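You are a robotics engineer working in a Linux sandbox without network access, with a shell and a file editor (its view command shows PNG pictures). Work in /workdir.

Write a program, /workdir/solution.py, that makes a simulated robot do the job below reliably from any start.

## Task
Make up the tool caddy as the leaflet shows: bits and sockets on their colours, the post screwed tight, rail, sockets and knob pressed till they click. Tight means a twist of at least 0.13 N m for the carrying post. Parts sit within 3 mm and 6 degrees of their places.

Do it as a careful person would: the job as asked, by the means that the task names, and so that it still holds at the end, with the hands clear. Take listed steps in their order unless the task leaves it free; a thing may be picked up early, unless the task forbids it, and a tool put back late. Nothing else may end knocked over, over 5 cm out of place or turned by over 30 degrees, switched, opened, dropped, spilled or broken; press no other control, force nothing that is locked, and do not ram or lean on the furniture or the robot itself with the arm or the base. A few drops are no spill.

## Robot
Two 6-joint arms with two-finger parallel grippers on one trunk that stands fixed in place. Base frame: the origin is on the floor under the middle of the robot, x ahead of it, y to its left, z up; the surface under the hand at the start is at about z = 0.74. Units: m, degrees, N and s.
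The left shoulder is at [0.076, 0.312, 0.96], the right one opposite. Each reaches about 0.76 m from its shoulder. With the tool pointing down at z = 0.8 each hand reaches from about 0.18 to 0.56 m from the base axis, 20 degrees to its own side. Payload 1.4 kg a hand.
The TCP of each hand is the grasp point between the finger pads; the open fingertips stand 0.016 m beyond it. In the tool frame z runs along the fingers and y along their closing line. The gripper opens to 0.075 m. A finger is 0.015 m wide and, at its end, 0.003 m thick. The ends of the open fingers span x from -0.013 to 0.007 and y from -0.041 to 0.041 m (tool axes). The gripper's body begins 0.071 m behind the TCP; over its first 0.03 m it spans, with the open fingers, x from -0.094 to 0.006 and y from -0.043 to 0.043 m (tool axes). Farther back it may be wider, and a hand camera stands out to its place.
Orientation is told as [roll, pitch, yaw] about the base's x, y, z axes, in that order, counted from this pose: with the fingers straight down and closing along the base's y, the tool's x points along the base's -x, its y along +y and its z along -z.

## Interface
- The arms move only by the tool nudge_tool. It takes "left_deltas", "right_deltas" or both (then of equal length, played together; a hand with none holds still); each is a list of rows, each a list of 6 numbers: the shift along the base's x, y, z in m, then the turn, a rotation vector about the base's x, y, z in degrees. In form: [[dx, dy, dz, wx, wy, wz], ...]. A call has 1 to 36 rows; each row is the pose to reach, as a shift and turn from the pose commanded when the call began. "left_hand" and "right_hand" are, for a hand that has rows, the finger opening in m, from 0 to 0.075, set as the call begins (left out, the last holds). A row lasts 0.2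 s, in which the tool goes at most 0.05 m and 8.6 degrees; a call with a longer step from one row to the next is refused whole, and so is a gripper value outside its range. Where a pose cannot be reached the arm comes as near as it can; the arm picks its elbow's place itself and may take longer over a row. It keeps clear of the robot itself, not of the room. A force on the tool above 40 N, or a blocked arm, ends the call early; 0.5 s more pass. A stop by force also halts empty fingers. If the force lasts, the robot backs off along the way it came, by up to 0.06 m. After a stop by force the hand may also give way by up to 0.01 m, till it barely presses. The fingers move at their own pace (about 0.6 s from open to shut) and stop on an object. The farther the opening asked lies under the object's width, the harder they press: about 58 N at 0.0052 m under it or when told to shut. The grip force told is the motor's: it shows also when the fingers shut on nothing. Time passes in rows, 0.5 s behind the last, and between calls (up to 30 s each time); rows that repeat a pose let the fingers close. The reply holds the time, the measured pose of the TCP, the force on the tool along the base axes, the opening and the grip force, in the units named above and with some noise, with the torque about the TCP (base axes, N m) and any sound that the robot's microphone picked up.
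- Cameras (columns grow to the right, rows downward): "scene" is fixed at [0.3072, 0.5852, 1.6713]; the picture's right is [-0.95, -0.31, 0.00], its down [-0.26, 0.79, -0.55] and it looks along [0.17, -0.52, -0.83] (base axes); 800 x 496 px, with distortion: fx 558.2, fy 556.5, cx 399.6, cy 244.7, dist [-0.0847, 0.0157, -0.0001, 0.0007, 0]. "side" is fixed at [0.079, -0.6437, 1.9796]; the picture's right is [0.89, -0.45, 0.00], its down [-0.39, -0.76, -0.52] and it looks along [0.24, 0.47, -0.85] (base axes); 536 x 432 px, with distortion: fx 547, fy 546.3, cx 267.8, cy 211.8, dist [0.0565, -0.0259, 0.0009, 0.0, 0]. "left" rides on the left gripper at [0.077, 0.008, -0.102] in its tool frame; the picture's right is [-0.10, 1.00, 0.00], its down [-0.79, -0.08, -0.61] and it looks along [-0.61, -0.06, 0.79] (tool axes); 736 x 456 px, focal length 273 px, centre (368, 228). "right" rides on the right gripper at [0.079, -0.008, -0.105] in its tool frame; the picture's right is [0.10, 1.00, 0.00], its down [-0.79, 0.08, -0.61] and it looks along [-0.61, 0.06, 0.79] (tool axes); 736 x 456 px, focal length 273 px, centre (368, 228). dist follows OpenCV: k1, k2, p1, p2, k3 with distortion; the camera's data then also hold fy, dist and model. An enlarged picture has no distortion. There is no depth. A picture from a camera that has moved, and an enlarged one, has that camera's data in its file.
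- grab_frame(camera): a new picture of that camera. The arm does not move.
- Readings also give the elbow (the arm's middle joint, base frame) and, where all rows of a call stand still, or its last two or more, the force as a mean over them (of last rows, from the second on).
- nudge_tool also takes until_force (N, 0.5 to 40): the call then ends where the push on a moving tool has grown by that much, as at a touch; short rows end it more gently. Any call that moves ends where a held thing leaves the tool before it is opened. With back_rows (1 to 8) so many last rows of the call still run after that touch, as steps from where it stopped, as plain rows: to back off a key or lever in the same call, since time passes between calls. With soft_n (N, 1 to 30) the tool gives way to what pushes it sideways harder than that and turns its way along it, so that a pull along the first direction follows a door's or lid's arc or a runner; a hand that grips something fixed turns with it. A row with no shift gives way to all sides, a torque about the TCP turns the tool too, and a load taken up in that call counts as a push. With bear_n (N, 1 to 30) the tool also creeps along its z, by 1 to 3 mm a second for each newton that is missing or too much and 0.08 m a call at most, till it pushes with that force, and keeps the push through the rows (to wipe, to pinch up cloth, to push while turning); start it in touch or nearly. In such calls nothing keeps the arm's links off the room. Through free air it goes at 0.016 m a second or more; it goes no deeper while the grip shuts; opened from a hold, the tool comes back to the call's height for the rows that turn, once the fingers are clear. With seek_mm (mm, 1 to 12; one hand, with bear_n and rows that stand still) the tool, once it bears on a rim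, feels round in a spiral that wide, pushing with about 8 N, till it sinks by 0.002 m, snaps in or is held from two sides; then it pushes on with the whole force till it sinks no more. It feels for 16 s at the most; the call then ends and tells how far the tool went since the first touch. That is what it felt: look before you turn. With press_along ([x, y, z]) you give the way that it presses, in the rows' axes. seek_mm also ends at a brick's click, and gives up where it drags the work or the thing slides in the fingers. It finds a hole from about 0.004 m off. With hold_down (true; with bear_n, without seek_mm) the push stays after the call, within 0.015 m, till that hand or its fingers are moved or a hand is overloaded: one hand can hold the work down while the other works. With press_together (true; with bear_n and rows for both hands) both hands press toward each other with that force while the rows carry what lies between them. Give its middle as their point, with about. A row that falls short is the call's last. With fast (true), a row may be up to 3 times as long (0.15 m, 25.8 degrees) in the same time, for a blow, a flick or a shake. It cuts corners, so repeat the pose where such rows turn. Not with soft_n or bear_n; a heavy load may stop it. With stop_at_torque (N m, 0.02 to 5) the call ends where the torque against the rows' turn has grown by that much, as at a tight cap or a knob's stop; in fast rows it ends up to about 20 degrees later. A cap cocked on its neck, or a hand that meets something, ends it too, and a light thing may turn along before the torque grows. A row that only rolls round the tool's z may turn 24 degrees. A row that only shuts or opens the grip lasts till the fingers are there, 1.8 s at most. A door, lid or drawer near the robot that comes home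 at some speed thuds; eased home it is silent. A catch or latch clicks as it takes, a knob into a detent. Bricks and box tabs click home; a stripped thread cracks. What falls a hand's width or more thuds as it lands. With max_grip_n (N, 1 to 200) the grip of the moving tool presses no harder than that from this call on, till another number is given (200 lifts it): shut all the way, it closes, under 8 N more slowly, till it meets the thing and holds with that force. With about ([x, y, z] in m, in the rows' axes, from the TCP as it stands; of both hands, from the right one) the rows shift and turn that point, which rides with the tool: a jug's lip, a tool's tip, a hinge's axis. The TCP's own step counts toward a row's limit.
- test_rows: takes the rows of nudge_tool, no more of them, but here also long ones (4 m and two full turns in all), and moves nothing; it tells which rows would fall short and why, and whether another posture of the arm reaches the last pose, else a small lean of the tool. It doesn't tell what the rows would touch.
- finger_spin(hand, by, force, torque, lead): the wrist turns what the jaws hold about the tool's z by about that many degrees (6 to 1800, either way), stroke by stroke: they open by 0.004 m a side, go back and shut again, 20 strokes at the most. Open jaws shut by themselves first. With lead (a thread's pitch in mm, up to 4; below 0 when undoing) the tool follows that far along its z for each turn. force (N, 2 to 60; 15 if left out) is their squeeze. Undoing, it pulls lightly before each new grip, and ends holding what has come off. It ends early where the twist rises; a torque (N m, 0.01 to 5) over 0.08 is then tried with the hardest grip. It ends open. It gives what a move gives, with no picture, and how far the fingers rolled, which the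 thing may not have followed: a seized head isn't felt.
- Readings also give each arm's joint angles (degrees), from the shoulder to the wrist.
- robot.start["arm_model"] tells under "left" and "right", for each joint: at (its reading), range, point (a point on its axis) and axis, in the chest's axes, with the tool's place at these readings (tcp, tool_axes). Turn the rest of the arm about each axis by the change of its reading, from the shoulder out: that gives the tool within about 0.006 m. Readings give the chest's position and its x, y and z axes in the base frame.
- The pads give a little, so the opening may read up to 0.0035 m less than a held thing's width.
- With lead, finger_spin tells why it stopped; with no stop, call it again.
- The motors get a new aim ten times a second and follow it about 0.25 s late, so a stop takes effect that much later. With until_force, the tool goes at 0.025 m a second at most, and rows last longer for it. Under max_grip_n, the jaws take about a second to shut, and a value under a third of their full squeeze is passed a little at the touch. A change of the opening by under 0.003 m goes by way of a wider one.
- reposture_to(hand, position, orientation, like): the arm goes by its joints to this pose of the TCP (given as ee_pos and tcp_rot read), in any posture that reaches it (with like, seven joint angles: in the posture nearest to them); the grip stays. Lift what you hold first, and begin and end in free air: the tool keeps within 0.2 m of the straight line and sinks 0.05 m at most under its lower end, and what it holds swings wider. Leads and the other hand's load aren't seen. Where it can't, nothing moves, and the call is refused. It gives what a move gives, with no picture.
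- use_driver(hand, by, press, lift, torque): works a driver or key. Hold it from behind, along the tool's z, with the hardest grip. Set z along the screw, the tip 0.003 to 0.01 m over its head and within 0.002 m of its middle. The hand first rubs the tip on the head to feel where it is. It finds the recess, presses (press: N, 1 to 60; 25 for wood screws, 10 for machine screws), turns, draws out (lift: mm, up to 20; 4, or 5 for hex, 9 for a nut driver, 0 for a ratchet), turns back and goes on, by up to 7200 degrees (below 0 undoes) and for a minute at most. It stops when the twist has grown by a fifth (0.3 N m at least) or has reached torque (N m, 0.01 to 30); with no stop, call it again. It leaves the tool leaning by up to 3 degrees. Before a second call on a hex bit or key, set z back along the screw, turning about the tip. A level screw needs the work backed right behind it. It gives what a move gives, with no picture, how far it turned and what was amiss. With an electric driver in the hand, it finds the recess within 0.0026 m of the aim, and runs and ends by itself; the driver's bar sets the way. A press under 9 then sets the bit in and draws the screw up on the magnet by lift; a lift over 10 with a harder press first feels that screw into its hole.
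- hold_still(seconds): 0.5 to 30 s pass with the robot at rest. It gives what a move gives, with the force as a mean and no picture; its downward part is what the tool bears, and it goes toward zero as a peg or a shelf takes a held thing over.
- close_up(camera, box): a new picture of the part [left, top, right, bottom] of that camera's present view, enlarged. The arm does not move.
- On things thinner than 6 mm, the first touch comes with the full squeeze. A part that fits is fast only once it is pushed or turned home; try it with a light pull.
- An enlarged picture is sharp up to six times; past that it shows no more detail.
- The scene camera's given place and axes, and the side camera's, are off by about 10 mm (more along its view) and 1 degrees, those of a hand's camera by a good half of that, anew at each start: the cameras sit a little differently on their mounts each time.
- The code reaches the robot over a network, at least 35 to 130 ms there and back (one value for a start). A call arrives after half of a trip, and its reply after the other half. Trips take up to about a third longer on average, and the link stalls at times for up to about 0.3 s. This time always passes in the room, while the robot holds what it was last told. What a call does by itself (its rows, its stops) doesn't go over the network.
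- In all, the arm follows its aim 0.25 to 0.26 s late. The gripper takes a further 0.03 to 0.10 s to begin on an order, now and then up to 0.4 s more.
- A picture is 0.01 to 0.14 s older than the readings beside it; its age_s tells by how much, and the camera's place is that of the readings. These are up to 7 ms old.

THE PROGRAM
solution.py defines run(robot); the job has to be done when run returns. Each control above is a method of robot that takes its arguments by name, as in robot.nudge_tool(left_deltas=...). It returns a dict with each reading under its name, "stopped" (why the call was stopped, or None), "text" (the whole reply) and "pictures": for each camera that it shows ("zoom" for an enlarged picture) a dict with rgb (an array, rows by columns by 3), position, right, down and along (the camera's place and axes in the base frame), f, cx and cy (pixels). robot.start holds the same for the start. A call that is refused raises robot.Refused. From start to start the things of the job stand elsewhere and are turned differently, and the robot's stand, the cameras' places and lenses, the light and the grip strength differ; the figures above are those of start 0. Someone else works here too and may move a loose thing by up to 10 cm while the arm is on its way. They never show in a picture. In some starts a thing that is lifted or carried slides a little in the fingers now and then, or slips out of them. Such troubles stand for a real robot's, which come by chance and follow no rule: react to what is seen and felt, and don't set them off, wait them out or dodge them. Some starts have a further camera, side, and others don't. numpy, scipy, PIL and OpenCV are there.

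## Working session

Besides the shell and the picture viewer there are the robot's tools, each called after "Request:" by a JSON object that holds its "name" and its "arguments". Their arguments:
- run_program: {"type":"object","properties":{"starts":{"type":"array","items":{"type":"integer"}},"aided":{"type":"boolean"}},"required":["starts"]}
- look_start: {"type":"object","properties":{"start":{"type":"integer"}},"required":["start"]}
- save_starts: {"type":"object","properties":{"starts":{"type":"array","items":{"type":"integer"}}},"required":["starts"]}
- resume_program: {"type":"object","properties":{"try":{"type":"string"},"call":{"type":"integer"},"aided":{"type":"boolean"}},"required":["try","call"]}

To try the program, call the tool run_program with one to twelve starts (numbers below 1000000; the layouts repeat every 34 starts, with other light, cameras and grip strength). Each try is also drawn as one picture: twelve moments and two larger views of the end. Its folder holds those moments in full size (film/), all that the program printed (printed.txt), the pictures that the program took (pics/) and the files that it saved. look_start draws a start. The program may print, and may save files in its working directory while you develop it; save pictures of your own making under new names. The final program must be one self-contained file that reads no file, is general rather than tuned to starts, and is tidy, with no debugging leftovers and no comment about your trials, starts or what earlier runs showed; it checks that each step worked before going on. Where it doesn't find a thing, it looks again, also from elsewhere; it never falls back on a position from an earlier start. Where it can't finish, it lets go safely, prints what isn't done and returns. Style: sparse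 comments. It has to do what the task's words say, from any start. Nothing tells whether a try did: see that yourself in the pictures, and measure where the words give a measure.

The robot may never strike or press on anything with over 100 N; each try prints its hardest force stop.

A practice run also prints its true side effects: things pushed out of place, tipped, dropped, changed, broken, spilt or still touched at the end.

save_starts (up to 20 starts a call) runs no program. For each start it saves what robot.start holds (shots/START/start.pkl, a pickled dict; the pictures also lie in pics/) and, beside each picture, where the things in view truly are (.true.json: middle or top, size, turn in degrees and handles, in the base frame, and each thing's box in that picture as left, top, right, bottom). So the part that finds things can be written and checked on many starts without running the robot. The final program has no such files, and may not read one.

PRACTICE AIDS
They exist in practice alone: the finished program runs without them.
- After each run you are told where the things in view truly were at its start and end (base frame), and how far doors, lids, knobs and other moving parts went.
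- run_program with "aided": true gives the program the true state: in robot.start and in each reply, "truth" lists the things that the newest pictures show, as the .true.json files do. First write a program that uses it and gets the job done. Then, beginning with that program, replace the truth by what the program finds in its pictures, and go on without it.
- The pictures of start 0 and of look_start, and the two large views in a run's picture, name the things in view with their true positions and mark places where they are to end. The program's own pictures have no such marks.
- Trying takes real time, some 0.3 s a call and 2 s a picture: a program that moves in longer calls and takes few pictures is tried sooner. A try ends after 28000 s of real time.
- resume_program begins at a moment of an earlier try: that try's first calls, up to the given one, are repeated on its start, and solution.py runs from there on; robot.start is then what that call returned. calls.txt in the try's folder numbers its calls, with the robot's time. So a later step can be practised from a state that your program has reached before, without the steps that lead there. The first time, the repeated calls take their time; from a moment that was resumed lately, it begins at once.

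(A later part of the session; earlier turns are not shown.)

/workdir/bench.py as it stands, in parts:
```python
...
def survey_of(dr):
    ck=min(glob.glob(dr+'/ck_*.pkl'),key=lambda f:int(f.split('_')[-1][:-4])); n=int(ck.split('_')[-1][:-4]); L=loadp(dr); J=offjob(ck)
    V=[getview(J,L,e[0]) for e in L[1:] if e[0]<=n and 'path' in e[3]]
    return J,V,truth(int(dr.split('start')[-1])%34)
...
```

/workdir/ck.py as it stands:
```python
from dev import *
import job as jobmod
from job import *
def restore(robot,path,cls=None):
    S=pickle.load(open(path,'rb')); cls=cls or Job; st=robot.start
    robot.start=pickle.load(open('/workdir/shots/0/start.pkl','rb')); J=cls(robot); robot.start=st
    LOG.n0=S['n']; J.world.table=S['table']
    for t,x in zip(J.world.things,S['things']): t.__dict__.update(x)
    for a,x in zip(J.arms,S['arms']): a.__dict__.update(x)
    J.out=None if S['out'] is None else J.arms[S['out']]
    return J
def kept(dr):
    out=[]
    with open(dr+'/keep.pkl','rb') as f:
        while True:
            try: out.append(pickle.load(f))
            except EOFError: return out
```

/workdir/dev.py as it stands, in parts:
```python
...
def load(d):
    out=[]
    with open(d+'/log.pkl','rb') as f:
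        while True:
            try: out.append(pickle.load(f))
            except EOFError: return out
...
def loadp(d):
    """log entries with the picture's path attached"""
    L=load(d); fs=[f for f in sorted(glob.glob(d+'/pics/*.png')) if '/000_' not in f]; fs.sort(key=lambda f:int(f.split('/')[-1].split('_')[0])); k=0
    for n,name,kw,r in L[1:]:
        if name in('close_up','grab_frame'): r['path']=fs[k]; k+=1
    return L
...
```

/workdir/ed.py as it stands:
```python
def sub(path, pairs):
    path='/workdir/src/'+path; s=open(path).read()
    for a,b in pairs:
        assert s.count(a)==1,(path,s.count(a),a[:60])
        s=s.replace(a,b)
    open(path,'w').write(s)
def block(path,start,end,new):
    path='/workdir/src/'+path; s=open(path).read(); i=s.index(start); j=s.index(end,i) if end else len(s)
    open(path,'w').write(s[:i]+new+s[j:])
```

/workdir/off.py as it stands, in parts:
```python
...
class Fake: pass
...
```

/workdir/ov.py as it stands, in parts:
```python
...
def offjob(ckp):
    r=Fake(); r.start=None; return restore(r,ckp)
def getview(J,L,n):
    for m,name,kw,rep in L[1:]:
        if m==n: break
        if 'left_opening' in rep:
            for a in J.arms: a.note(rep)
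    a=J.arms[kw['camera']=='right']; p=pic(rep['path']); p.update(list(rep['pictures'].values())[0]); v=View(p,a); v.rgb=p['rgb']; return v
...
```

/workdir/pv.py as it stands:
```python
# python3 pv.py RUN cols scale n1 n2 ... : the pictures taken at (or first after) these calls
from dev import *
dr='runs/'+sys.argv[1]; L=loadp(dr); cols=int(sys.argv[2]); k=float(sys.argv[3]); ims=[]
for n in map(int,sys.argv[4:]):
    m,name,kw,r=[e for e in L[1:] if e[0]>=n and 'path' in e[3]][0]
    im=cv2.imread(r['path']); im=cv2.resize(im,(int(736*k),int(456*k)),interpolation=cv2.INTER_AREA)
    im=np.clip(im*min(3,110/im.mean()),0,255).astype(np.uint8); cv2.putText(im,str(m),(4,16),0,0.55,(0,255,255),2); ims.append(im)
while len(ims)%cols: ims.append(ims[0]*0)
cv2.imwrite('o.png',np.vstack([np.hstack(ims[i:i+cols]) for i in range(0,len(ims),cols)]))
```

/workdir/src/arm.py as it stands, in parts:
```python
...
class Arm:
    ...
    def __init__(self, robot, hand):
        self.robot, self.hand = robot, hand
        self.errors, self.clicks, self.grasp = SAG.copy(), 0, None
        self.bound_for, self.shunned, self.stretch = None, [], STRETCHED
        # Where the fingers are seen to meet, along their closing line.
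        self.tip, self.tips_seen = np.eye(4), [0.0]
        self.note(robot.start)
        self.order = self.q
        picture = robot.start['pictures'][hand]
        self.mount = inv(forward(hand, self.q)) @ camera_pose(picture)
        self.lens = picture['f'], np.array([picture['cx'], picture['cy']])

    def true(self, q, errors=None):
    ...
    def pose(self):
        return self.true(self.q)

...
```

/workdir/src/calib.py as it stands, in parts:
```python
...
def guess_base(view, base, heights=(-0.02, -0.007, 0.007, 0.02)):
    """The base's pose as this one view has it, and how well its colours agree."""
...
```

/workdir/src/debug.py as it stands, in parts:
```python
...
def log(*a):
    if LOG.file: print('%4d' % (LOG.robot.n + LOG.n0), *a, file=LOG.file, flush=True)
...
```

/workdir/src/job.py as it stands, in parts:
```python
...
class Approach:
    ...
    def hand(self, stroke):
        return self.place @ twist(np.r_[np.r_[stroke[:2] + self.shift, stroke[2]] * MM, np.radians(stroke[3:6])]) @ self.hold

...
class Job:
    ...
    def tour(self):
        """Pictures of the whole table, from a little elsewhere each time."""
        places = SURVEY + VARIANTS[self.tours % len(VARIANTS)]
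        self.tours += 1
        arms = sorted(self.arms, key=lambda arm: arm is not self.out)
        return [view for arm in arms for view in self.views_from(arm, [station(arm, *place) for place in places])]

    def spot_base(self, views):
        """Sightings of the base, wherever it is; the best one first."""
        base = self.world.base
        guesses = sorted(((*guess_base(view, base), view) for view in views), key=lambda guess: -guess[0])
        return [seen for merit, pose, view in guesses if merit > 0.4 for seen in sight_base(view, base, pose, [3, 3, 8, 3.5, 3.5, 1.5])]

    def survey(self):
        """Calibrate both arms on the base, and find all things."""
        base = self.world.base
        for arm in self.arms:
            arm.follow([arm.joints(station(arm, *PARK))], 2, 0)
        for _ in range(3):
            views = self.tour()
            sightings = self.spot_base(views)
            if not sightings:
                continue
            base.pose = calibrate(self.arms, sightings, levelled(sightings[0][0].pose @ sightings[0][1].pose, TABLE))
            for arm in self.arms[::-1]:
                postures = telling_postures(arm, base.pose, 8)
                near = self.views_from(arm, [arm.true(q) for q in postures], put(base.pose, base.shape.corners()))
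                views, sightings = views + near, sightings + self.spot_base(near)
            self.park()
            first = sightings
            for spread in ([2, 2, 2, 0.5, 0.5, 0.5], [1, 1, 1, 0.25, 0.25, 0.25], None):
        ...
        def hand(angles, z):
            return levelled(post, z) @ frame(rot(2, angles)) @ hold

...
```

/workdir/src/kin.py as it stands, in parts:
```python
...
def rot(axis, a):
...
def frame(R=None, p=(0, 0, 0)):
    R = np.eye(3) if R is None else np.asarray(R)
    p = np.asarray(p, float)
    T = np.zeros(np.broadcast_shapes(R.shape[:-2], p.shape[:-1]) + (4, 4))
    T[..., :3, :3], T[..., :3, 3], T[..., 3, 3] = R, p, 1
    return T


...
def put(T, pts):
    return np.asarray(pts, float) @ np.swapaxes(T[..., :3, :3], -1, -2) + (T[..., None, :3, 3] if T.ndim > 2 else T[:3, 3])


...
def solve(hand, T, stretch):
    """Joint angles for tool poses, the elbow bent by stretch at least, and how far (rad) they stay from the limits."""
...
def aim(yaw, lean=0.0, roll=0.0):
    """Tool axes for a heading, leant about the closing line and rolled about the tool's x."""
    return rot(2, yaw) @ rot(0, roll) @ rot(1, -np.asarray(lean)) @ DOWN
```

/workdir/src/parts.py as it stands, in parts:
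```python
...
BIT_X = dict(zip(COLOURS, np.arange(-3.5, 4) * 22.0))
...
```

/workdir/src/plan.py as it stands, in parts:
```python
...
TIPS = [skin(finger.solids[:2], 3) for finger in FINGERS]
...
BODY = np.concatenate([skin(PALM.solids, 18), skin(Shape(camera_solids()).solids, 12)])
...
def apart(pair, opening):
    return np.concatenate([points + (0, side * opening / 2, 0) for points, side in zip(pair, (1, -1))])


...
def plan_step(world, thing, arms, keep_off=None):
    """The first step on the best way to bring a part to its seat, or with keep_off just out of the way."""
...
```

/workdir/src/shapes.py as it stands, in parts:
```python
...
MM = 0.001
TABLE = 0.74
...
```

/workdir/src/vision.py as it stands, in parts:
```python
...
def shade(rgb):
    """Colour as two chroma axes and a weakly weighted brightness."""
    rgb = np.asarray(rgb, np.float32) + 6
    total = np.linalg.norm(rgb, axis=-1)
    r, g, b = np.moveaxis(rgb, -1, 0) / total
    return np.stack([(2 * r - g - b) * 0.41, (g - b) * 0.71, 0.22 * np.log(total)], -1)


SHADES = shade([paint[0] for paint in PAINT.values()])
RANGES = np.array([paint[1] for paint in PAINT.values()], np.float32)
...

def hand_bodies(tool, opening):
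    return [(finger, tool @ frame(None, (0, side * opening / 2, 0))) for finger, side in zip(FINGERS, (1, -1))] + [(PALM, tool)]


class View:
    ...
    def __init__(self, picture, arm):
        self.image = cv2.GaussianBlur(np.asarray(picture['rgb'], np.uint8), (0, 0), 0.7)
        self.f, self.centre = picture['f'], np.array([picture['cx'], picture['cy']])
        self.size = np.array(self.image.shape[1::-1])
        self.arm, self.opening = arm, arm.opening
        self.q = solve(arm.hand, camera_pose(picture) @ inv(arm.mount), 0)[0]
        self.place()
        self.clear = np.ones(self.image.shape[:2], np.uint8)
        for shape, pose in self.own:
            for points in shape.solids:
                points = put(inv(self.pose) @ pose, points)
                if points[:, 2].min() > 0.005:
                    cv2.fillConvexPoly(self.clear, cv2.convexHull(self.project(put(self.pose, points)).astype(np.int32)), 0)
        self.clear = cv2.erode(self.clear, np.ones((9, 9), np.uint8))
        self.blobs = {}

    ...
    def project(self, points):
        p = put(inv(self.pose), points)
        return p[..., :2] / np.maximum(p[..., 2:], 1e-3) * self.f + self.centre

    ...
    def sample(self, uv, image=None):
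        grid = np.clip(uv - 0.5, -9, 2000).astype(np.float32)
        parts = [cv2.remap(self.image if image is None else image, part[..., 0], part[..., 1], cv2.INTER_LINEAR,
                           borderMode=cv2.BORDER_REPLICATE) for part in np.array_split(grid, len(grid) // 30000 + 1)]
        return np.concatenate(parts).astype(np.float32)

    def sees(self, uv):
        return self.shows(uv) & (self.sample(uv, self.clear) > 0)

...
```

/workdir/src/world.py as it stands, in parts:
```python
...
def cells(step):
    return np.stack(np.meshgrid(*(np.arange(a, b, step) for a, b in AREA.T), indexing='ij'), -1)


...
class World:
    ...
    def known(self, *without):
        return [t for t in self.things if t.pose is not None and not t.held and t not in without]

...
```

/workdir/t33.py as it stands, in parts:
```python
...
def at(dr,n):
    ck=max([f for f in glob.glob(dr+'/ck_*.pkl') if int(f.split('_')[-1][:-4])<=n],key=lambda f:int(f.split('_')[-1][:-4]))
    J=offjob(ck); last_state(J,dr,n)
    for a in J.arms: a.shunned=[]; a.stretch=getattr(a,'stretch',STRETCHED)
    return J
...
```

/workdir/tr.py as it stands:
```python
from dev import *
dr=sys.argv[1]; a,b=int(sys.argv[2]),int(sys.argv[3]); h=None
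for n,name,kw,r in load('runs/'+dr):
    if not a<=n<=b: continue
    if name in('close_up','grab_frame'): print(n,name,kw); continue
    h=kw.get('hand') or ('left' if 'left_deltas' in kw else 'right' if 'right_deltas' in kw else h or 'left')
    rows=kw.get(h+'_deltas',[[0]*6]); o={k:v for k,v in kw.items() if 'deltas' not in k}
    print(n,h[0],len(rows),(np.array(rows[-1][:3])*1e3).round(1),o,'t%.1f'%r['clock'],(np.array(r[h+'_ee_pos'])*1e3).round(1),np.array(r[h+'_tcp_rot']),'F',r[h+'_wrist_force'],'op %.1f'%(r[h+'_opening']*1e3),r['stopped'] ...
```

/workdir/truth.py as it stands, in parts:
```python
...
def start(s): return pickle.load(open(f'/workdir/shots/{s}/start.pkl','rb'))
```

```bash
cd /workdir; cat src/calib.py
```

```text
import numpy as np
from kin import *
from vision import *

DOUBT = np.r_[np.radians([1, 1, 1, 2.5, 2.5, 2.5]), 0.005, 0.005, 0.012, np.radians([0.5, 0.5, 0.5]),
              np.radians([0.01, 0.03, 0.03, 0.3, 0.6, 0.01]), 0.002, 0.002, 0.003, np.radians([0.2, 0.2, 0.2])]
DOTS = np.array([0, -0.087, DECK * MM])


def calibrate(arms, sightings, base):
    """Fit the arms' errors and the base's place to (view, fit of the base) pairs; gives the base's pose."""
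    arms, pivot = list(arms), frame(None, DOTS)
    doubt, mean = np.r_[np.tile(DOUBT, len(arms)), 0.1, 0.1, 1], np.r_[np.tile(SAG, len(arms)), 0, 0, 0]
    x = np.r_[np.concatenate([arm.errors for arm in arms]), 0, 0, 0]
    for _ in range(8):
        weight, pull = np.diag(doubt ** -2.0), (mean - x) / doubt ** 2
        for i, arm in enumerate(arms):
            own = [(view, seen) for view, seen in sightings if view.arm is arm]
            if not own:
                continue
            q, seen_at = np.array([view.q for view, _ in own]), np.array([seen.pose for _, seen in own]) @ pivot

            def miss(y):
                return small(inv(seen_at) @ inv(arm.camera(q, y[:24])) @ base @ flat(y[24], y[25], 0, y[26]) @ pivot)

            index = np.r_[24 * i + np.arange(24), len(x) - 3 + np.arange(3)]
            r = miss(x[index])
            J = np.stack([miss(x[index] + step) - r for step in np.eye(27) * 1e-6], -1) / 1e-6
            scatter = np.linalg.inv(np.array([seen.weight for _, seen in own]) / 6 + np.eye(6))
            trust = np.linalg.inv(scatter + J[..., :6] @ np.swapaxes(J[..., :6], 1, 2) * np.radians(0.06) ** 2)
            surprise = np.einsum('ni,nij,nj->n', r, trust, r)
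            trust /= 1 + surprise[:, None, None] / max(12, np.median(surprise))
            weight[np.ix_(index, index)] += np.einsum('nia,nij,njb->ab', J, trust, J)
            pull[index] -= np.einsum('nia,nij,nj->a', J, trust, r)
        x += np.linalg.solve(weight, pull)
    for i, arm in enumerate(arms):
        arm.errors = x[24 * i:24 * i + 24]
    return base @ flat(x[-3], x[-2], 0, x[-1])


def guess_base(view, base, heights=(-0.02, -0.007, 0.007, 0.02)):
    """The base's pose as this one view has it, and how well its colours agree."""
    turns = rot(2, np.radians(np.arange(0, 360, 3)))
    poses = [frame(turns, view.ground(uv, TABLE + DOTS[2] + dz)) @ frame(None, -DOTS - (BIT_X[NAMES[key]] * MM, 0, 0))
             for key in base.keys for uv in view.spots(key)[:4] for dz in heights]
    if not poses:
        return 0, None
    poses = np.concatenate(poses)
    merit = colour_score([view], base.shape, poses)
    return merit.max(), poses[merit.argmax()]


def sight_base(view, base, pose, spread):
    found = fit([view], base.shape, pose, spread, pivot=DOTS)
    found.pose = inv(view.pose) @ found.pose
    return [(view, found)] if found.support > 0.7 and found.count > 120 else []


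def postures_showing(arm, points, farthest):
    """Postures high over the table from which the hand's camera shows the points well."""
    rng, n = np.random.default_rng(0), 30000
    poses = frame(aim(rng.uniform(-3.1, 3.1, n), rng.uniform(-0.4, 0.7, n), rng.uniform(-0.4, 0.4, n)),
                  np.c_[points.mean(0)[:2] + rng.uniform(-1, 1, (n, 2)) * (0.25, farthest - 0.13), rng.uniform(0.91, 0.97, n)])
    q, room = solve(arm.hand, poses, EASY)
    x, inward = poses[:, 0, 3], -poses[:, 1, 3] * np.sign(ARM_Y[arm.hand])
    q = q[(room > 0.12) & (x > 0.22) & (x < 0.6) & (inward < 0.15) & (inward > -0.5)]
    cameras = arm.camera(q)
    marks = put(inv(cameras), points)
    u, v = np.moveaxis(marks[..., :2] / marks[..., 2:], -1, 0)
    reach = np.linalg.norm(marks, axis=2).mean(1)
    shown = ((marks[..., 2] > 0.05) & (v > -0.72) & (v < 0.3 * abs(u) - 0.2) & (abs(u) < 1.1)).all(1)
    return q[shown & (reach < farthest) & (cameras[:, 2, 3] - TABLE > np.clip(0.66 * reach, 0.21, 0.28))][:300]


def varied_postures(arm, points, count):
    """Postures that show the points from near by and from different sides."""
    q = postures_showing(arm, points, 0.38)
    sight = arm.camera(q)[:, :3, 3] - points.mean(0)
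    reach, novelty, chosen = np.linalg.norm(sight, axis=1), np.full(len(q), 0.2), []
    for _ in range(min(count, len(q))):
        chosen.append((novelty / reach ** 2).argmax())
        novelty = np.minimum(novelty, np.linalg.norm(sight - sight[chosen[-1]], axis=1))
    return sorted(q[chosen], key=lambda q: q[5] - q[0])


def telling_postures(arm, base, count):
    """Postures that show the base well and together tell most about the arm's errors."""
    q = postures_showing(arm, put(base, np.array([(-80, -87, DECK), (80, -87, DECK), (-106, 0, DECK), (106, 0, DECK)]) * MM), 0.58)
    if not len(q):
        return []
    seen = inv(arm.camera(q)) @ base
    noise = np.repeat([0.002, 0.007], 3) * np.linalg.norm(seen[:, :3, 3], axis=1)[:, None]
    changes = [arm.camera(q, arm.errors + step) for step in np.diag(DOUBT) * 1e-3]
    changes += [twist(step) @ arm.camera(q) for step in np.eye(6)[[0, 1, 5]] * 1e-3]
    J = np.stack([small(inv(base) @ moved @ seen) / noise * 1e3 for moved in changes], -1)
    gain, known, chosen = np.swapaxes(J, 1, 2) @ J, np.eye(27), []
    for _ in range(min(count, len(q))):
        chosen.append(np.linalg.slogdet(known + gain)[1].argmax())
        known = known + gain[chosen[-1]]
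        gain[chosen[-1]] = 0
    return sorted(q[chosen], key=lambda q: q[5] - q[0])
```

```bash
cd /workdir; cat ov.py | head -40; sed -n 1,30p src/kin.py; python3 pv.py 043_start154 4 0.42 $(grep close_up runs/043_start154/calls.txt | awk '$1<63{print $1}' | tail -16)
```

```text
from off import *
from ck import *
def offjob(ckp):
    r=Fake(); r.start=None; return restore(r,ckp)
def getview(J,L,n):
    for m,name,kw,rep in L[1:]:
        if m==n: break
        if 'left_opening' in rep:
            for a in J.arms: a.note(rep)
    a=J.arms[kw['camera']=='right']; p=pic(rep['path']); p.update(list(rep['pictures'].values())[0]); v=View(p,a); v.rgb=p['rgb']; return v
def draw(v,items,box=None,k=3):
    im=cv2.resize(v.rgb[:,:,::-1],None,fx=k,fy=k,interpolation=cv2.INTER_CUBIC)
    for i,(s,p) in enumerate(items):
        for u,w in outline(v,s,p,items[:i]+items[i+1:],300)[1]: cv2.circle(im,(int((u*k-.5)*8),int((w*k-.5)*8)),8,[(0,255,0),(0,255,255),(255,255,255),(255,0,255)][i%4],-1,cv2.LINE_AA,3)
    return im if box is None else im[box[1]*k:box[3]*k,box[0]*k:box[2]*k]
def wire(v,im,shape,pose,k,col=(0,255,255),pick=None):
    front=shape.planes[:,:3]@put(inv(pose),v.eye)+shape.planes[:,3]>0
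    for e,f,o,s in zip(shape.ends,shape.faces,shape.owner,shape.sharp):
        a,b=front[f]
        if (pick is None or pick(o)) and (a!=b or (a and b and s)):
            P=put(pose,e)
            if put(inv(v.pose),P)[:,2].min()<.02: continue
            uv=((v.project(P)*k-.5)*8).astype(int); cv2.line(im,tuple(uv[0].tolist()),tuple(uv[1].tolist()),col,1,cv2.LINE_AA,3)
    return im
def bright(v,k,g=1.0): return np.clip(cv2.resize(v.rgb[:,:,::-1],None,fx=k,fy=k,interpolation=cv2.INTER_CUBIC)*g,0,255).astype(np.uint8)
import numpy as np
from scipy.spatial.transform import Rotation as Rot

DOWN = np.diag([-1.0, 1.0, -1.0])
ARM_Y = {'left': 0.3, 'right': -0.3}
UPPER, FORE, BEND = 0.264, np.hypot(0.245, 0.06), np.arctan2(0.06, 0.245)
WRIST, TOOL = 0.074, np.array([0.044, 0.0, 0.1663])
STRETCHED, EASY = 0.2, 0.45
Q_LO = np.radians([-140, -88, 2, -86, -86, -118])
Q_HI = np.radians([140, 118, 175, 86, 86, 118])


def rot(axis, a):
    a = np.asarray(a, float)
    R = np.zeros(a.shape + (3, 3))
    i, j = (axis + 1) % 3, (axis + 2) % 3
    R[..., axis, axis] = 1
    R[..., i, i] = R[..., j, j] = np.cos(a)
    R[..., j, i] = np.sin(a)
    R[..., i, j] = -np.sin(a)
    return R


def frame(R=None, p=(0, 0, 0)):
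    R = np.eye(3) if R is None else np.asarray(R)
    p = np.asarray(p, float)
    T = np.zeros(np.broadcast_shapes(R.shape[:-2], p.shape[:-1]) + (4, 4))
    T[..., :3, :3], T[..., :3, 3], T[..., 3, 3] = R, p, 1
    return T
```

View /workdir/o.png

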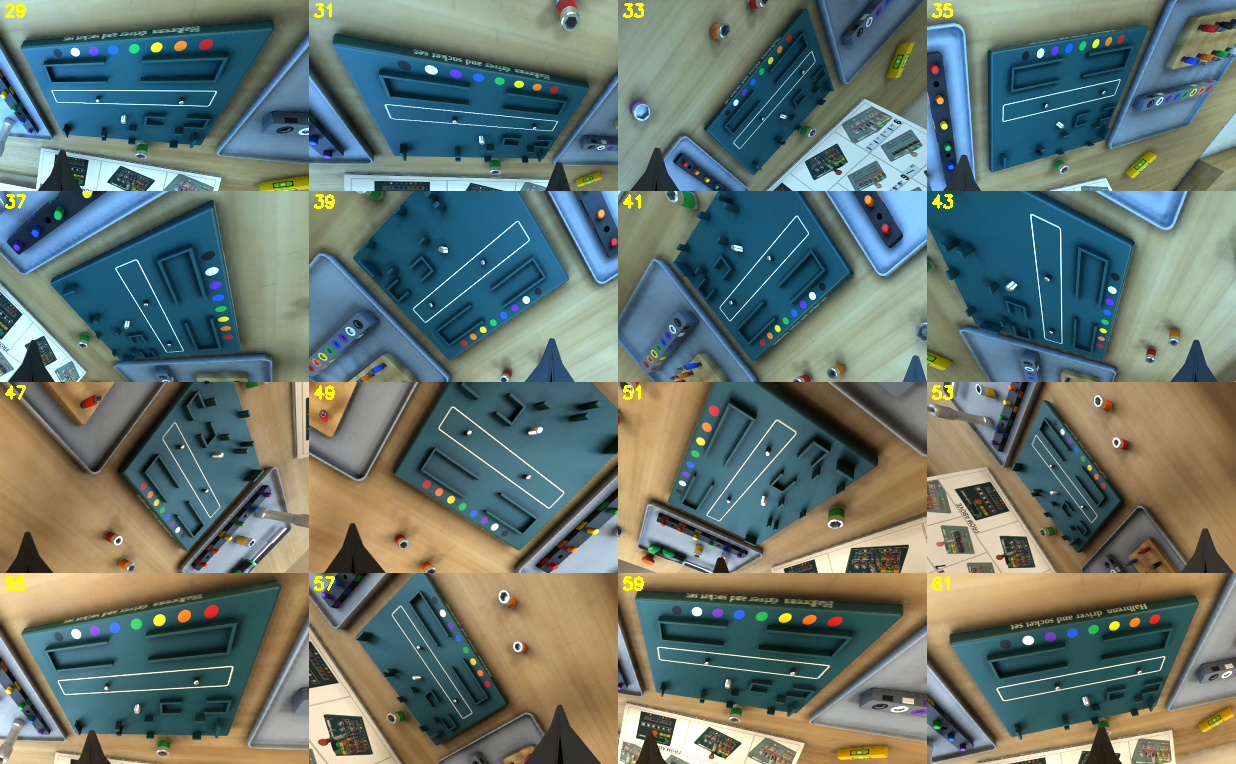

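```bash
cd /workdir; cat > t43.py <<'E'
from bench import *
import pickle
out={}
for dr in sorted(glob.glob('runs/03[2367]_*')+glob.glob('runs/043_*')):
    st=dr.split('start')[-1]
    if st in out or not glob.glob(dr+'/ck_*.pkl'): continue
    try: J,V,T=survey_of(dr)
    except Exception as e: print(dr,e); continue
    W=J.world; rng=np.random.default_rng(0)
    deck=put(W.base.pose,np.c_[rng.uniform(-.11,.11,200),rng.uniform(-.08,.09,200),np.full(200,.016)])
    tray=np.concatenate([put(t.pose,np.c_[rng.uniform(-.11,.11,200),rng.uniform(-.1,.1,200),np.full(200,.004)]) for t in W.trays if t.pose is not None])
    xy=cells(.004)[W.table]; xy=xy[(xy[:,0]>.25)&(xy[:,0]<.7)&(abs(xy[:,1])<.6)][::20]; wood=np.c_[xy,np.full(len(xy),TABLE)]
    dots={c:put(W.base.pose,np.array([[x*MM,-.087,.016]])) for c,x in BIT_X.items()}
    R={}
    for a in J.arms:
        S={}
        for v in V:
            if v.arm is not a: continue
            for k,P in dict(deck=deck,tray=tray,wood=wood,**dots).items():
                uv=v.project(P)[None]; m=v.sees(uv)[0]
                if m.any(): S.setdefault(k,[]).append(v.sample(uv)[0][m])
            f=cv2.erode(1-v.clear,np.ones((25,25),np.uint8))>0
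            if f.any(): S.setdefault('finger',[]).append(v.image[f][::20])
            S.setdefault('all',[]).append(v.image[::8,::8][v.clear[::8,::8]>0])
        R[a.hand]={k:np.concatenate(s).astype(np.float32) for k,s in S.items()}
    out[st]=R
pickle.dump(out,open('cast.pkl','wb')); print(len(out))
E
time python3 t43.py; cat > t44.py <<'E'
import pickle,numpy as np
np.set_printoptions(precision=2,suppress=True,linewidth=200)
D=pickle.load(open('cast.pkl','rb')); K=['wood','all','tray','deck','finger','white','yellow','green','orange','blue']
def lr(p): p=p+2; return np.median(np.log(p[:,[0,2]]/p[:,1:2]),0)
X=np.array([[lr(R[k]) for k in K] for S in D.values() for R in S.values()])
print('mean',dict(zip(K,X.mean(0).round(2).tolist()))); print('sd',dict(zip(K,X.std(0).round(3).tolist())))
for i in range(6): print(K[i].ljust(7),' '.join('%s %.3f/%.3f'%(K[j][:3],*(X[:,j]-X[:,i]).std(0)) for j in range(len(K)) if j!=i))
print(X[:,2].min(0),X[:,2].max(0))
B=np.array([[np.median(R[k].max(1)) for k in K] for S in D.values() for R in S.values()]); print(B.min(0),np.median(B,0),B.max(0))
E
python3 t44.py
```

```text
49
mean {'wood': [0.1899999976158142, -0.36000001430511475], 'all': [0.09000000357627869, -0.1899999976158142], 'tray': [-0.029999999329447746, 0.0], 'deck': [-0.5099999904632568, 0.03999999910593033], 'finger': [0.10999999940395355, -0.1599999964237213], 'white': [-0.019999999552965164, -0.009999999776482582], 'yellow': [0.11999999731779099, -1.6299999952316284], 'green': [-1.1399999856948853, -0.7099999785423279], 'orange': [0.6600000262260437, -1.0499999523162842], 'blue': [-0.6600000262260437, 0.7400000095367432]}
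sd {'wood': [0.041999999433755875, 0.050999999046325684], 'all': [0.041999999433755875, 0.05000000074505806], 'tray': [0.05299999937415123, 0.0560000017285347], 'deck': [0.11299999803304672, 0.050999999046325684], 'finger': [0.04899999871850014, 0.05299999937415123], 'white': [0.032999999821186066, 0.03099999949336052], 'yellow': [0.04600000008940697, 0.4580000042915344], 'green': [0.16300000250339508, 0.13899999856948853], 'orange': [0.10000000149011612, 0.3499999940395355], 'blue': [0.11299999803304672, 0.0860000029206276]}
wood    all 0.029/0.050 tra 0.029/0.032 dec 0.118/0.025 fin 0.041/0.058 whi 0.025/0.034 yel 0.028/0.436 gre 0.168/0.112 ora 0.084/0.330 blu 0.116/0.109
all     woo 0.029/0.050 tra 0.043/0.054 dec 0.102/0.054 fin 0.025/0.036 whi 0.028/0.041 yel 0.040/0.467 gre 0.154/0.147 ora 0.098/0.362 blu 0.102/0.084
tray    woo 0.029/0.032 all 0.043/0.054 dec 0.129/0.035 fin 0.050/0.057 whi 0.038/0.044 yel 0.042/0.439 gre 0.178/0.118 ora 0.085/0.333 blu 0.127/0.108
deck    woo 0.118/0.025 all 0.102/0.054 tra 0.129/0.035 fin 0.095/0.061 whi 0.111/0.032 yel 0.121/0.437 gre 0.080/0.111 ora 0.172/0.329 blu 0.044/0.107
finger  woo 0.041/0.058 all 0.025/0.036 tra 0.050/0.057 dec 0.095/0.061 whi 0.036/0.043 yel 0.050/0.479 gre 0.145/0.157 ora 0.108/0.373 blu 0.094/0.074
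white   woo 0.025/0.034 all 0.028/0.041 tra 0.038/0.044 dec 0.111/0.032 fin 0.036/0.043 yel 0.036/0.457 gre 0.163/0.132 ora 0.095/0.350 blu 0.111/0.086
[-0.16 -0.14] [0.1  0.12]
[ 93.   76.   70.   38.   22.  162.  151.  109.  149.5 139. ] [127.5  110.   104.5   70.    34.   222.5  209.5  147.75 206.25 185.25] [168. 147. 161. 137.  51. 255. 255. 222. 255. 255.]
real	2m18.595s
user	2m1.827s
sys	0m3.462s
```

```bash
cd /workdir; cat > t45.py <<'E'
from ov import *
import colorsys
D=pickle.load(open('cast.pkl','rb'))
def lr(p): p=p+2; return np.median(np.log(p[:,[0,2]]/p[:,1:2]),0)
def est(px,n=3):
    c=np.log((px[:,[0,2]]+2)/(px[:,1:2]+2)); c=c[(px.max(1)>50)&(px.max(1)<240)]
    H,ex,ey=np.histogram2d(c[:,0],c[:,1],bins=[np.arange(-.15,.6,.01),np.arange(-.8,-.05,.01)])
    H=cv2.GaussianBlur(H,(0,0),n); i,j=np.unravel_index(H.argmax(),H.shape); return np.array([ex[i],ey[j]])+.005
A=np.array([[*est(R['all']),*lr(R['wood']),*lr(R['tray']),*lr(R['finger'])] for S in D.values() for R in S.values()])
print(A.mean(0),A.std(0)); print('mode-wood',(A[:,:2]-A[:,2:4]).std(0),abs(A[:,:2]-A[:,2:4]).max(0),'mode-tray',(A[:,:2]-A[:,4:6]).std(0))
print('143',[est(R['all']).round(2) for R in D['143'].values()])
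L=loadp('runs/043_start154')
for cam in ('left','right'):
    px=np.concatenate([pic(e[3]['path'])['rgb'][::8,::8].reshape(-1,3) for e in L[1:28] if 'path' in e[3] and e[2]['camera']==cam]).astype(np.float32); print(cam,est(px))
px=[]
for dr in sorted(glob.glob('runs/043_*')):
    L=loadp(dr); o=[]
    for cam in ('left','right'):
        f=glob.glob(dr+'/pics/000_%s.png'%cam)
        if f: o+=[est(cv2.imread(f[0])[::4,::4,::-1].reshape(-1,3).astype(np.float32)).round(2)]
        o+=[np.array([est(pic(e[3]['path'])['rgb'][::4,::4].reshape(-1,3).astype(np.float32)) for e in L[1:28] if 'path' in e[3] and e[2]['camera']==cam]).T.round(2).tolist()]
    if dr[-3:] in ('154','145','146'): print(dr,o)
E
python3 t45.py
```

```text
[ 0.1858 -0.3551  0.1886 -0.3593 -0.0274  0.0043  0.1107 -0.1644] [0.0572 0.081  0.0422 0.051  0.053  0.0562 0.0495 0.053 ]
mode-wood [0.0384 0.067 ] [0.1569 0.3066] mode-tray [0.056  0.0852]
143 [array([ 0.21, -0.33]), array([ 0.15, -0.32])]
left [ 0.245 -0.435]
right [-0.145 -0.105]
runs/043_start145 [array([ 0.08, -0.14]), [[0.07, 0.3, 0.16, 0.1, 0.3, 0.3], [-0.14, -0.53, -0.29, -0.23, -0.54, -0.53]], array([ 0.04, -0.17]), [[0.05, 0.03, 0.15, 0.17, 0.04, 0.05], [-0.17, -0.13, -0.32, -0.34, -0.13, -0.16]]]
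runs/043_start146 [array([-0.  , -0.06]), [[0.17, 0.13, 0.09, 0.08, 0.06, 0.21], [-0.39, -0.31, -0.27, -0.27, -0.19, -0.46]], array([ 0.11, -0.24]), [[0.11, 0.11, 0.17, 0.22, 0.11, 0.1], [-0.25, -0.25, -0.35, -0.41, -0.25, -0.22]]]
runs/043_start154 [array([ 0.27, -0.46]), [[0.26, 0.24, 0.23, 0.17, 0.28, 0.28], [-0.45, -0.41, -0.39, -0.31, -0.5, -0.49]], array([-0.14, -0.06]), [[-0.14, -0.14, -0.14, -0.06, -0.14, -0.14], [-0.06, -0.1, -0.11, -0.18, -0.12, -0.11]]]
```

```bash
cd /workdir; cat > t46.py <<'E'
from ov import *
D=pickle.load(open('cast.pkl','rb'))
def lr(p): p=p+2; return np.median(np.log(p[:,[0,2]]/p[:,1:2]),0)
seen=set(); rows=[]; names=[]
def ests(ims):
    px=np.concatenate([i[::4,::4].reshape(-1,3) for i in ims]).astype(np.float32)+2; px=px[(px.max(1)<250)&(px.mean(1)>45)]
    c=np.log(px[:,[0,2]]/px[:,1:2]); r=lambda v:np.log(v[[0,2]]/v[1])
    g=sum(abs(np.diff(cv2.resize(i.astype(np.float32),None,fx=.25,fy=.25,interpolation=cv2.INTER_AREA),axis=a)).mean((0,1)) for i in ims for a in (0,1))
    warm=c[:,0]-c[:,1]; hi=warm>np.median(warm); br=px.sum(1)>np.percentile(px.sum(1),90)
    return [np.median(c,0),c.mean(0),r(px.mean(0)),r(g),np.median(c[hi],0),np.median(c[br],0),(np.percentile(c,20,axis=0)+np.percentile(c,80,axis=0))/2,np.full(2,np.log(px.mean()))]
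for dr in sorted(glob.glob('runs/03[2367]_*')+glob.glob('runs/043_*')):
    st=dr.split('start')[-1]
    if st in seen or (st not in D and st!='154') or not os.path.exists(dr+'/dbg.txt'): continue
    seen.add(st); L=loadp(dr)
    for cam in ('left','right'):
        ims=[pic(e[3]['path'])['rgb'] for e in L[1:] if 'path' in e[3] and e[2]['camera']==cam and e[0]<29][:6]
        if st=='154': print(cam,np.array(ests(ims)).round(2).tolist()); continue
        R=D[st][cam]; rows.append([(lr(R['wood'])+lr(R['tray']))/2]+ests(ims)); names.append(st+cam[0])
X=np.array(rows); print(X[:,0].std(0))
for k,n in enumerate('median meanlog mean edge warm bright mid val'.split(),1): print(n,X[:,k].mean(0).round(3),X[:,k].std(0).round(3),(X[:,k]-X[:,0]).std(0).round(3),X[:,k].min(0).round(2),X[:,k].max(0).round(2))
E
sed -i '1a import os' t46.py; python3 t46.py
```

```text
left [[0.1599999964237213, -0.3100000023841858], [0.10000000149011612, -0.25999999046325684], [0.12999999523162842, -0.23999999463558197], [0.07999999821186066, -0.07999999821186066], [0.23999999463558197, -0.4300000071525574], [0.07000000029802322, -0.14000000059604645], [0.12999999523162842, -0.25], [4.639999866485596, 4.639999866485596]]
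right [[-0.17000000178813934, -0.029999999329447746], [-0.23999999463558197, -0.009999999776482582], [-0.20000000298023224, 0.009999999776482582], [-0.1599999964237213, 0.09000000357627869], [-0.10000000149011612, -0.14000000059604645], [-0.2199999988079071, 0.07999999821186066], [-0.23000000417232513, 0.019999999552965164], [4.659999847412109, 4.659999847412109]]
[0.0457 0.0511]
median [ 0.127 -0.254] [0.046 0.056] [0.04  0.057] [ 0.03 -0.45] [ 0.26 -0.14]
meanlog [ 0.078 -0.241] [0.046 0.047] [0.037 0.041] [-0.04 -0.39] [ 0.19 -0.14]
mean [ 0.101 -0.211] [0.044 0.046] [0.037 0.046] [-0.01 -0.37] [ 0.21 -0.11]
edge [ 0.073 -0.071] [0.031 0.03 ] [0.031 0.041] [-0.   -0.15] [0.15 0.01]
warm [ 0.218 -0.405] [0.05  0.062] [0.045 0.062] [ 0.09 -0.6 ] [ 0.34 -0.27]
bright [ 0.062 -0.132] [0.04  0.049] [0.035 0.046] [-0.08 -0.29] [0.15 0.06]
mid [ 0.104 -0.231] [0.051 0.055] [0.047 0.053] [-0.02 -0.4 ] [ 0.23 -0.09]
val [4.687 4.687] [0.099 0.099] [0.113 0.111] [4.4 4.4] [4.9 4.9]
```

```bash
cd /workdir; cat ck.py; cat > e_.py <<'E'
from ed import *
sub('vision.py',[("""def hand_bodies(""","""def balanced(image, gains):
    \"\"\"Scale the colour channels, but leave burnt-out ones at the top.\"\"\"
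    levels = np.arange(256)[:, None]
    table = np.maximum(levels * gains, 255 - 5 * (255 - levels) * np.maximum(gains, 1))
    return cv2.LUT(image, np.clip(table, 0, 255).round().astype(np.uint8)[:, None])


def neutral_gains(views):
    \"\"\"Gains that take a camera's colour cast out of pictures of the whole table.\"\"\"
    pixels = np.concatenate([view.image[view.clear > 0][::7] for view in views])
    return np.exp(0.9 * (np.log(TABLE_TONE) - np.log(pixels + 2.0).mean(0)))


def hand_bodies("""),
("""SHADES = shade(""","""TABLE_TONE = (105, 97, 76)
SHADES = shade("""),
("self.image = cv2.GaussianBlur(np.asarray(picture['rgb'], np.uint8), (0, 0), 0.7)","self.image = balanced(cv2.GaussianBlur(np.asarray(picture['rgb'], np.uint8), (0, 0), 0.7), arm.gains)")])
sub('arm.py',[("        self.lens = picture['f'], np.array([picture['cx'], picture['cy']])\n","        self.lens, self.gains = (picture['f'], np.array([picture['cx'], picture['cy']])), np.ones(3)\n")])
sub('job.py',[("""            views = self.tour()
            sightings = self.spot_base(views)
""","""            views = self.tour()
            self.balance(views)
            sightings = self.spot_base(views)
"""),
("""    def spot_base(""","""    def balance(self, views):
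        for arm in self.arms:
            own = [view for view in views if view.arm is arm]
            gains = neutral_gains(own)
            arm.gains = arm.gains * gains
            log('gains', arm.gains)  #dbg
            for view in own:
                view.image = balanced(view.image, gains)

    def spot_base(""")])
E
python3 e_.py; cat > t47.py <<'E'
from bench import *
M=[]
for dr in sorted(glob.glob('runs/037_*')+glob.glob('runs/043_*')):
    if not glob.glob(dr+'/ck_*.pkl'): continue
    J,V,T=survey_of(dr)
    for k in (0,6): M.append(np.log(np.concatenate([v.image[v.clear>0][::7] for v in V[k:k+6]])+2.).mean(0))
M=np.array(M); print(np.exp(M.mean(0)),M.std(0),(M-M[:,1:2]).std(0))
E
```

```text
from dev import *
import job as jobmod
from job import *
def restore(robot,path,cls=None):
    S=pickle.load(open(path,'rb')); cls=cls or Job; st=robot.start
    robot.start=pickle.load(open('/workdir/shots/0/start.pkl','rb')); J=cls(robot); robot.start=st
    LOG.n0=S['n']; J.world.table=S['table']
    for t,x in zip(J.world.things,S['things']): t.__dict__.update(x)
    for a,x in zip(J.arms,S['arms']): a.__dict__.update(x)
    J.out=None if S['out'] is None else J.arms[S['out']]
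    return J
def kept(dr):
    out=[]
    with open(dr+'/keep.pkl','rb') as f:
        while True:
            try: out.append(pickle.load(f))
            except EOFError: return out
```

```bash
cd /workdir; python3 t47.py; cat > t48.py <<'E'
from bench import *
dr='runs/043_start154'; L=loadp(dr); r=Fake(); r.start=pickle.load(open('shots/0/start.pkl','rb')); J=Job(r)
J0=offjob(glob.glob('runs/037_start143/ck_6*.pkl')[0])
N=[e[0] for e in L[1:] if 'path' in e[3] and e[0]<63]
V=[getview(J,L,n) for n in N[:12]]; J.balance(V); print([a.gains for a in J.arms])
V+=[getview(J,L,n) for n in N[12:]]
print([(v.arm.hand[0],round(float(guess_base(v,J.world.base)[0]),2)) for v in V])
cv2.imwrite('o.png',np.vstack([np.hstack([cv2.resize(v.image[:,:,::-1],(400,248)) for v in vs]) for vs in (V[0:6:2],V[6:12:2],V[12::6])]))
E
python3 t48.py
```

```text
[105.3579  99.2375  78.8516] [0.1173 0.1362 0.1651] [0.048  0.     0.0454]
[array([1.0179, 1.0223, 1.0238]), array([1.3367, 0.9783, 0.7837])]
[('l', 0.7), ('l', 0.69), ('l', 0.84), ('l', 0.79), ('l', 0.73), ('l', 0.62), ('r', 0.22), ('r', 0.21), ('r', 0.8), ('r', 0.77), ('r', 0.85), ('r', 0.26), ('r', 0.8), ('r', 0.82), ('r', 0.86), ('r', 0.84), ('r', 0.8), ('r', 0.83), ('r', 0.86), ('r', 0.87), ('l', 0.61), ('l', 0.84), ('l', 0.81), ('l', 0.74), ('l', 0.73), ('l', 0.79), ('l', 0.83), ('l', 0.87)]
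```

View /workdir/o.png

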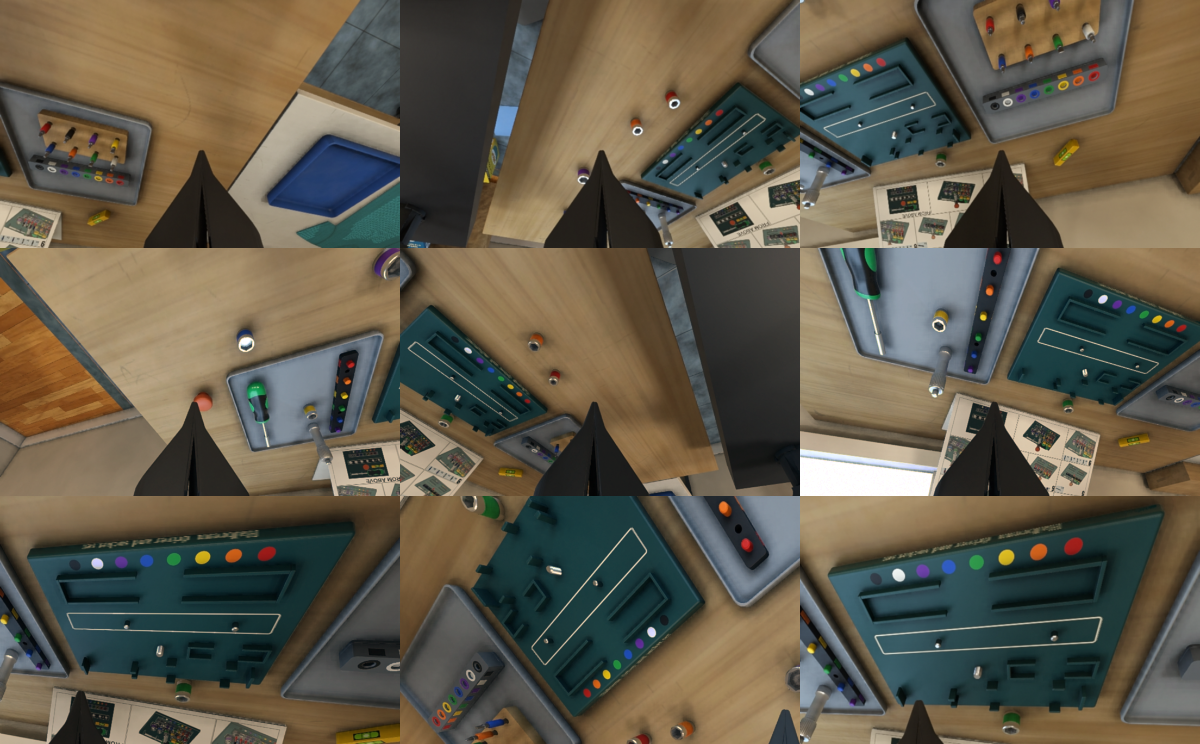

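```bash
cd /workdir; cat > e_.py <<'E'
from ed import *
sub('vision.py',[("""    pixels = np.concatenate([view.image[view.clear > 0][::7] for view in views])
""","""    points = np.array([[(x, y, TABLE) for x in np.arange(0.24, 0.7, 0.007) for y in np.arange(-0.55, 0.55, 0.007)]])
    pixels = np.concatenate([view.sample(uv)[view.sees(uv)] for view in views for uv in [view.project(points)]])
""")])
E
python3 e_.py; cat > t47.py <<'E'
from bench import *
import vision
D=pickle.load(open('cast.pkl','rb'))
def lr(p): p=p+2; return np.median(np.log(p[:,[0,2]]/p[:,1:2]),0)
M=[];R=[]
for dr in sorted(glob.glob('runs/03[67]_*')+glob.glob('runs/043_*')):
    st=dr.split('start')[-1]
    if st not in D: continue
    L=loadp(dr); r=Fake(); r.start=pickle.load(open('shots/0/start.pkl','rb')); J=Job(r)
    V=[getview(J,L,e[0]) for e in [e for e in L[1:] if 'path' in e[3]][:12]]
    for a in J.arms:
        M.append(np.log(vision.TABLE_TONE)-np.log(neutral_gains([v for v in V if v.arm is a]))/.9); S=D[st][a.hand]; R.append((lr(S['wood'])+lr(S['tray']))/2)
M=np.array(M); R=np.array(R); C=M[:,[0,2]]-M[:,1:2]
print(np.exp(M[0::2].mean(0)),np.exp(M[1::2].mean(0)),np.exp(M.mean(0)),M.std(0),C.std(0),R.std(0),[(R-k*C).std(0) for k in (.7,.9,1)])
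E
python3 t47.py
```

```text
[102.6622  97.4713  77.934 ] [95.1641 92.985  74.1562] [98.8421 95.2017 76.0217] [0.1378 0.1388 0.1576] [0.0473 0.0412] [0.0464 0.0512] [array([0.035 , 0.0335]), array([0.0369, 0.0316]), array([0.0387, 0.0314])]
```

```bash
cd /workdir; sed -i 's/TABLE_TONE = (105, 97, 76)/TABLE_TONE = (99, 95, 76)/' src/vision.py; grep -h -B1 "stretch" runs/0[34]*/dbg.txt | cut -c1-150; python3 tr.py 043_start156 302 317 | cut -c1-220; cat > t49.py <<'E'
from t33 import *
J=at('runs/043_start151',514); W,arms=J.world,J.arms; p=W.sockets[2]; print(p.pose.round(3),[a.stretch for a in arms])
s=plan_step(W,p,arms); print(s and (s.merit,s.arm.hand,s.final,s.grasp[:3,2:].T.round(3),s.opening))
print([(t.name,t.pose[:2,3].round(3)) for t in W.known() if np.linalg.norm(t.pose[:2,3]-p.pose[:2,3])<.2])
E
python3 t49.py
```

```text
 511 stop stopped in row 1 (right hand): the force on the tool passed its limit at 40 N (the reading
 511 stretch 0.32735800876838017
--
 415 stop stopped in row 1 (right hand): the held thing left the tool; the commanded pose is now the
 415 stretch 0.4527352121726955
302 r 10 [ 260.7 -316.5    0.4] {'fast': True, 'right_hand': 0.054} t487.3 [ 741.7 -386.7  911.5] [ -1.4 -57.6   0.8] F [-2.2, 0.9, -0.5] op 53.8 
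303 r 6 [ 18.9  -2.9 -85.3] {} t489.0 [ 762.5 -389.5  829.6] [ -1.4 -57.8   0.8] F [6.3, -0.5, -1.3] op 53.8 
304 close_up {'camera': 'right', 'box': [250, 0, 517, 166]}
305 r 3 [  1.8   2.5 -31.7] {} t490.3 [ 762.9 -388.8  794.6] [ -0.3 -57.5  -0.4] F [-2.2, 0.0, -0.2] op 53.8 
306 r 1 [1.4 1.4 2.6] {} t491.1 [ 765.2 -387.6  797.1] [ -0.2 -58.   -0.2] F [-0.1, -0.6, 0.0] op 53.8 
307 r 3 [ -0.6   0.6 -12.2] {} t492.2 [ 765.  -386.6  787.2] [ -0.3 -57.9  -0.1] F [-2.2, 0.4, 0.7] op 53.8 
308 r 1 [-0.2 -0.4 -1.9] {} t493.0 [ 764.7 -386.7  786. ] [ -0.2 -57.8  -0.1] F [-0.1, 0.7, 0.5] op 53.8 
309 r 3 [ -0.2  -0.3 -13.1] {} t494.2 [ 764.1 -386.9  770.4] [ -0.4 -57.4   0. ] F [-3.6, 0.6, 1.2] op 53.8 
310 r 1 [ 0.4 -0.1  2. ] {} t494.9 [ 763.4 -388.   766.4] [ -0.6 -57.4  -0.1] F [-3.6, 0.6, 0.7] op 53.8 
311 r 2 [1.  0.7 5.2] {} t496.0 [ 764.1 -385.3  769.6] [ -0.7 -57.3   0.2] F [-5.8, 0.4, 1.3] op 53.8 
312 r 2 [ 0.5 -1.4  2.6] {} t497.1 [ 764.  -386.1  770.3] [ -0.6 -57.9   0. ] F [-5.6, 0.4, 1.4] op 53.8 
313 r 1 [ 0.5 -0.8  2.1] {} t498.0 [ 764.6 -386.6  773.7] [ -0.6 -58.    0. ] F [-6.8, 0.9, 1.3] op 53.8 
314 r 1 [0. 0. 0.] {'right_hand': 0.0} t498.9 [ 766.8 -386.6  779.7] [ -0.6 -58.3  -0.1] F [0.8, -0.4, -0.7] op 33.2 
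315 r 1 [0. 0. 0.] {'right_hand': 0.054} t499.9 [ 766.7 -386.8  779.6] [ -0.6 -58.3  -0.1] F [-0.1, 0.0, -0.2] op 54.3 
316 r 6 [-30.5   4.7 164. ] {} t501.7 [ 737.1 -381.5  938.6] [ -0.5 -58.   -0.1] F [-2.1, 0.8, -0.8] op 54.3 
317 r 9 [-442.7 -100.7    5.9] {'fast': True, 'right_hand': 0.0} t504.0 [ 295.1 -482.6  948.3] [ -0.4 -16.3 -38.8] F [1.4, -1.5, -0.2] op 0.0 Traceback (most recent call last):
  File "/workdir/t49.py", line 2, in <module>
    J=at('runs/043_start151',514); W,arms=J.world,J.arms; p=W.sockets[2]; print(p.pose.round(3),[a.stretch for a in arms])
                                                                                ^^^^^^^^^^^^
AttributeError: 'NoneType' object has no attribute 'round'
```

```bash
cd /workdir; sed -i 's/,514)/,515)/' t49.py; python3 t49.py; sed -n '/^def aim/,/^def jacobian/p' src/kin.py; cat > t50.py <<'E'
from t33 import *
J=at('runs/043_start156',405); W,arms=J.world,J.arms; a=arms[1]; print(W.knob.pose[:3,3], np.degrees(a.errors[:6]).round(1))
for roll in (0,30,45,60,90,180):
  o=[]
  for lean in (44,50,54,57,60,64,68,72,76):
    r=np.arange(.6,.78,.001); b=0.
    R=aim(b,np.radians(lean))@rot(2,np.radians(roll))
    z=max(0.003-(BODY@R.T)[:,2].min(),0.003-(apart(TIPS,.035)@R.T)[:,2].min())
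    T=frame(R,np.c_[.06+r,0*r-.3,0*r+TABLE+z]); ok=solve('right',T,.2)[1]>.03
    o.append('%d:z%.0f r%.0f'%(lean,z*1e3,r[ok].max()*1e3 if ok.any() else 0))
  print(roll,*o)
E
python3 t50.py
```

```text
def aim(yaw, lean=0.0, roll=0.0):
    """Tool axes for a heading, leant about the closing line and rolled about the tool's x."""
    return rot(2, yaw) @ rot(0, roll) @ rot(1, -np.asarray(lean)) @ DOWNTraceback (most recent call last):
  File "/workdir/t49.py", line 2, in <module>
    J=at('runs/043_start151',515); W,arms=J.world,J.arms; p=W.sockets[2]; print(p.pose.round(3),[a.stretch for a in arms])
                                                                                ^^^^^^^^^^^^
AttributeError: 'NoneType' object has no attribute 'round'
Traceback (most recent call last):
  File "/workdir/t50.py", line 2, in <module>
    J=at('runs/043_start156',405); W,arms=J.world,J.arms; a=arms[1]; print(W.knob.pose[:3,3], np.degrees(a.errors[:6]).round(1))
                                                                           ~~~~~~~~~~~^^^^^^
TypeError: 'NoneType' object is not subscriptable
```

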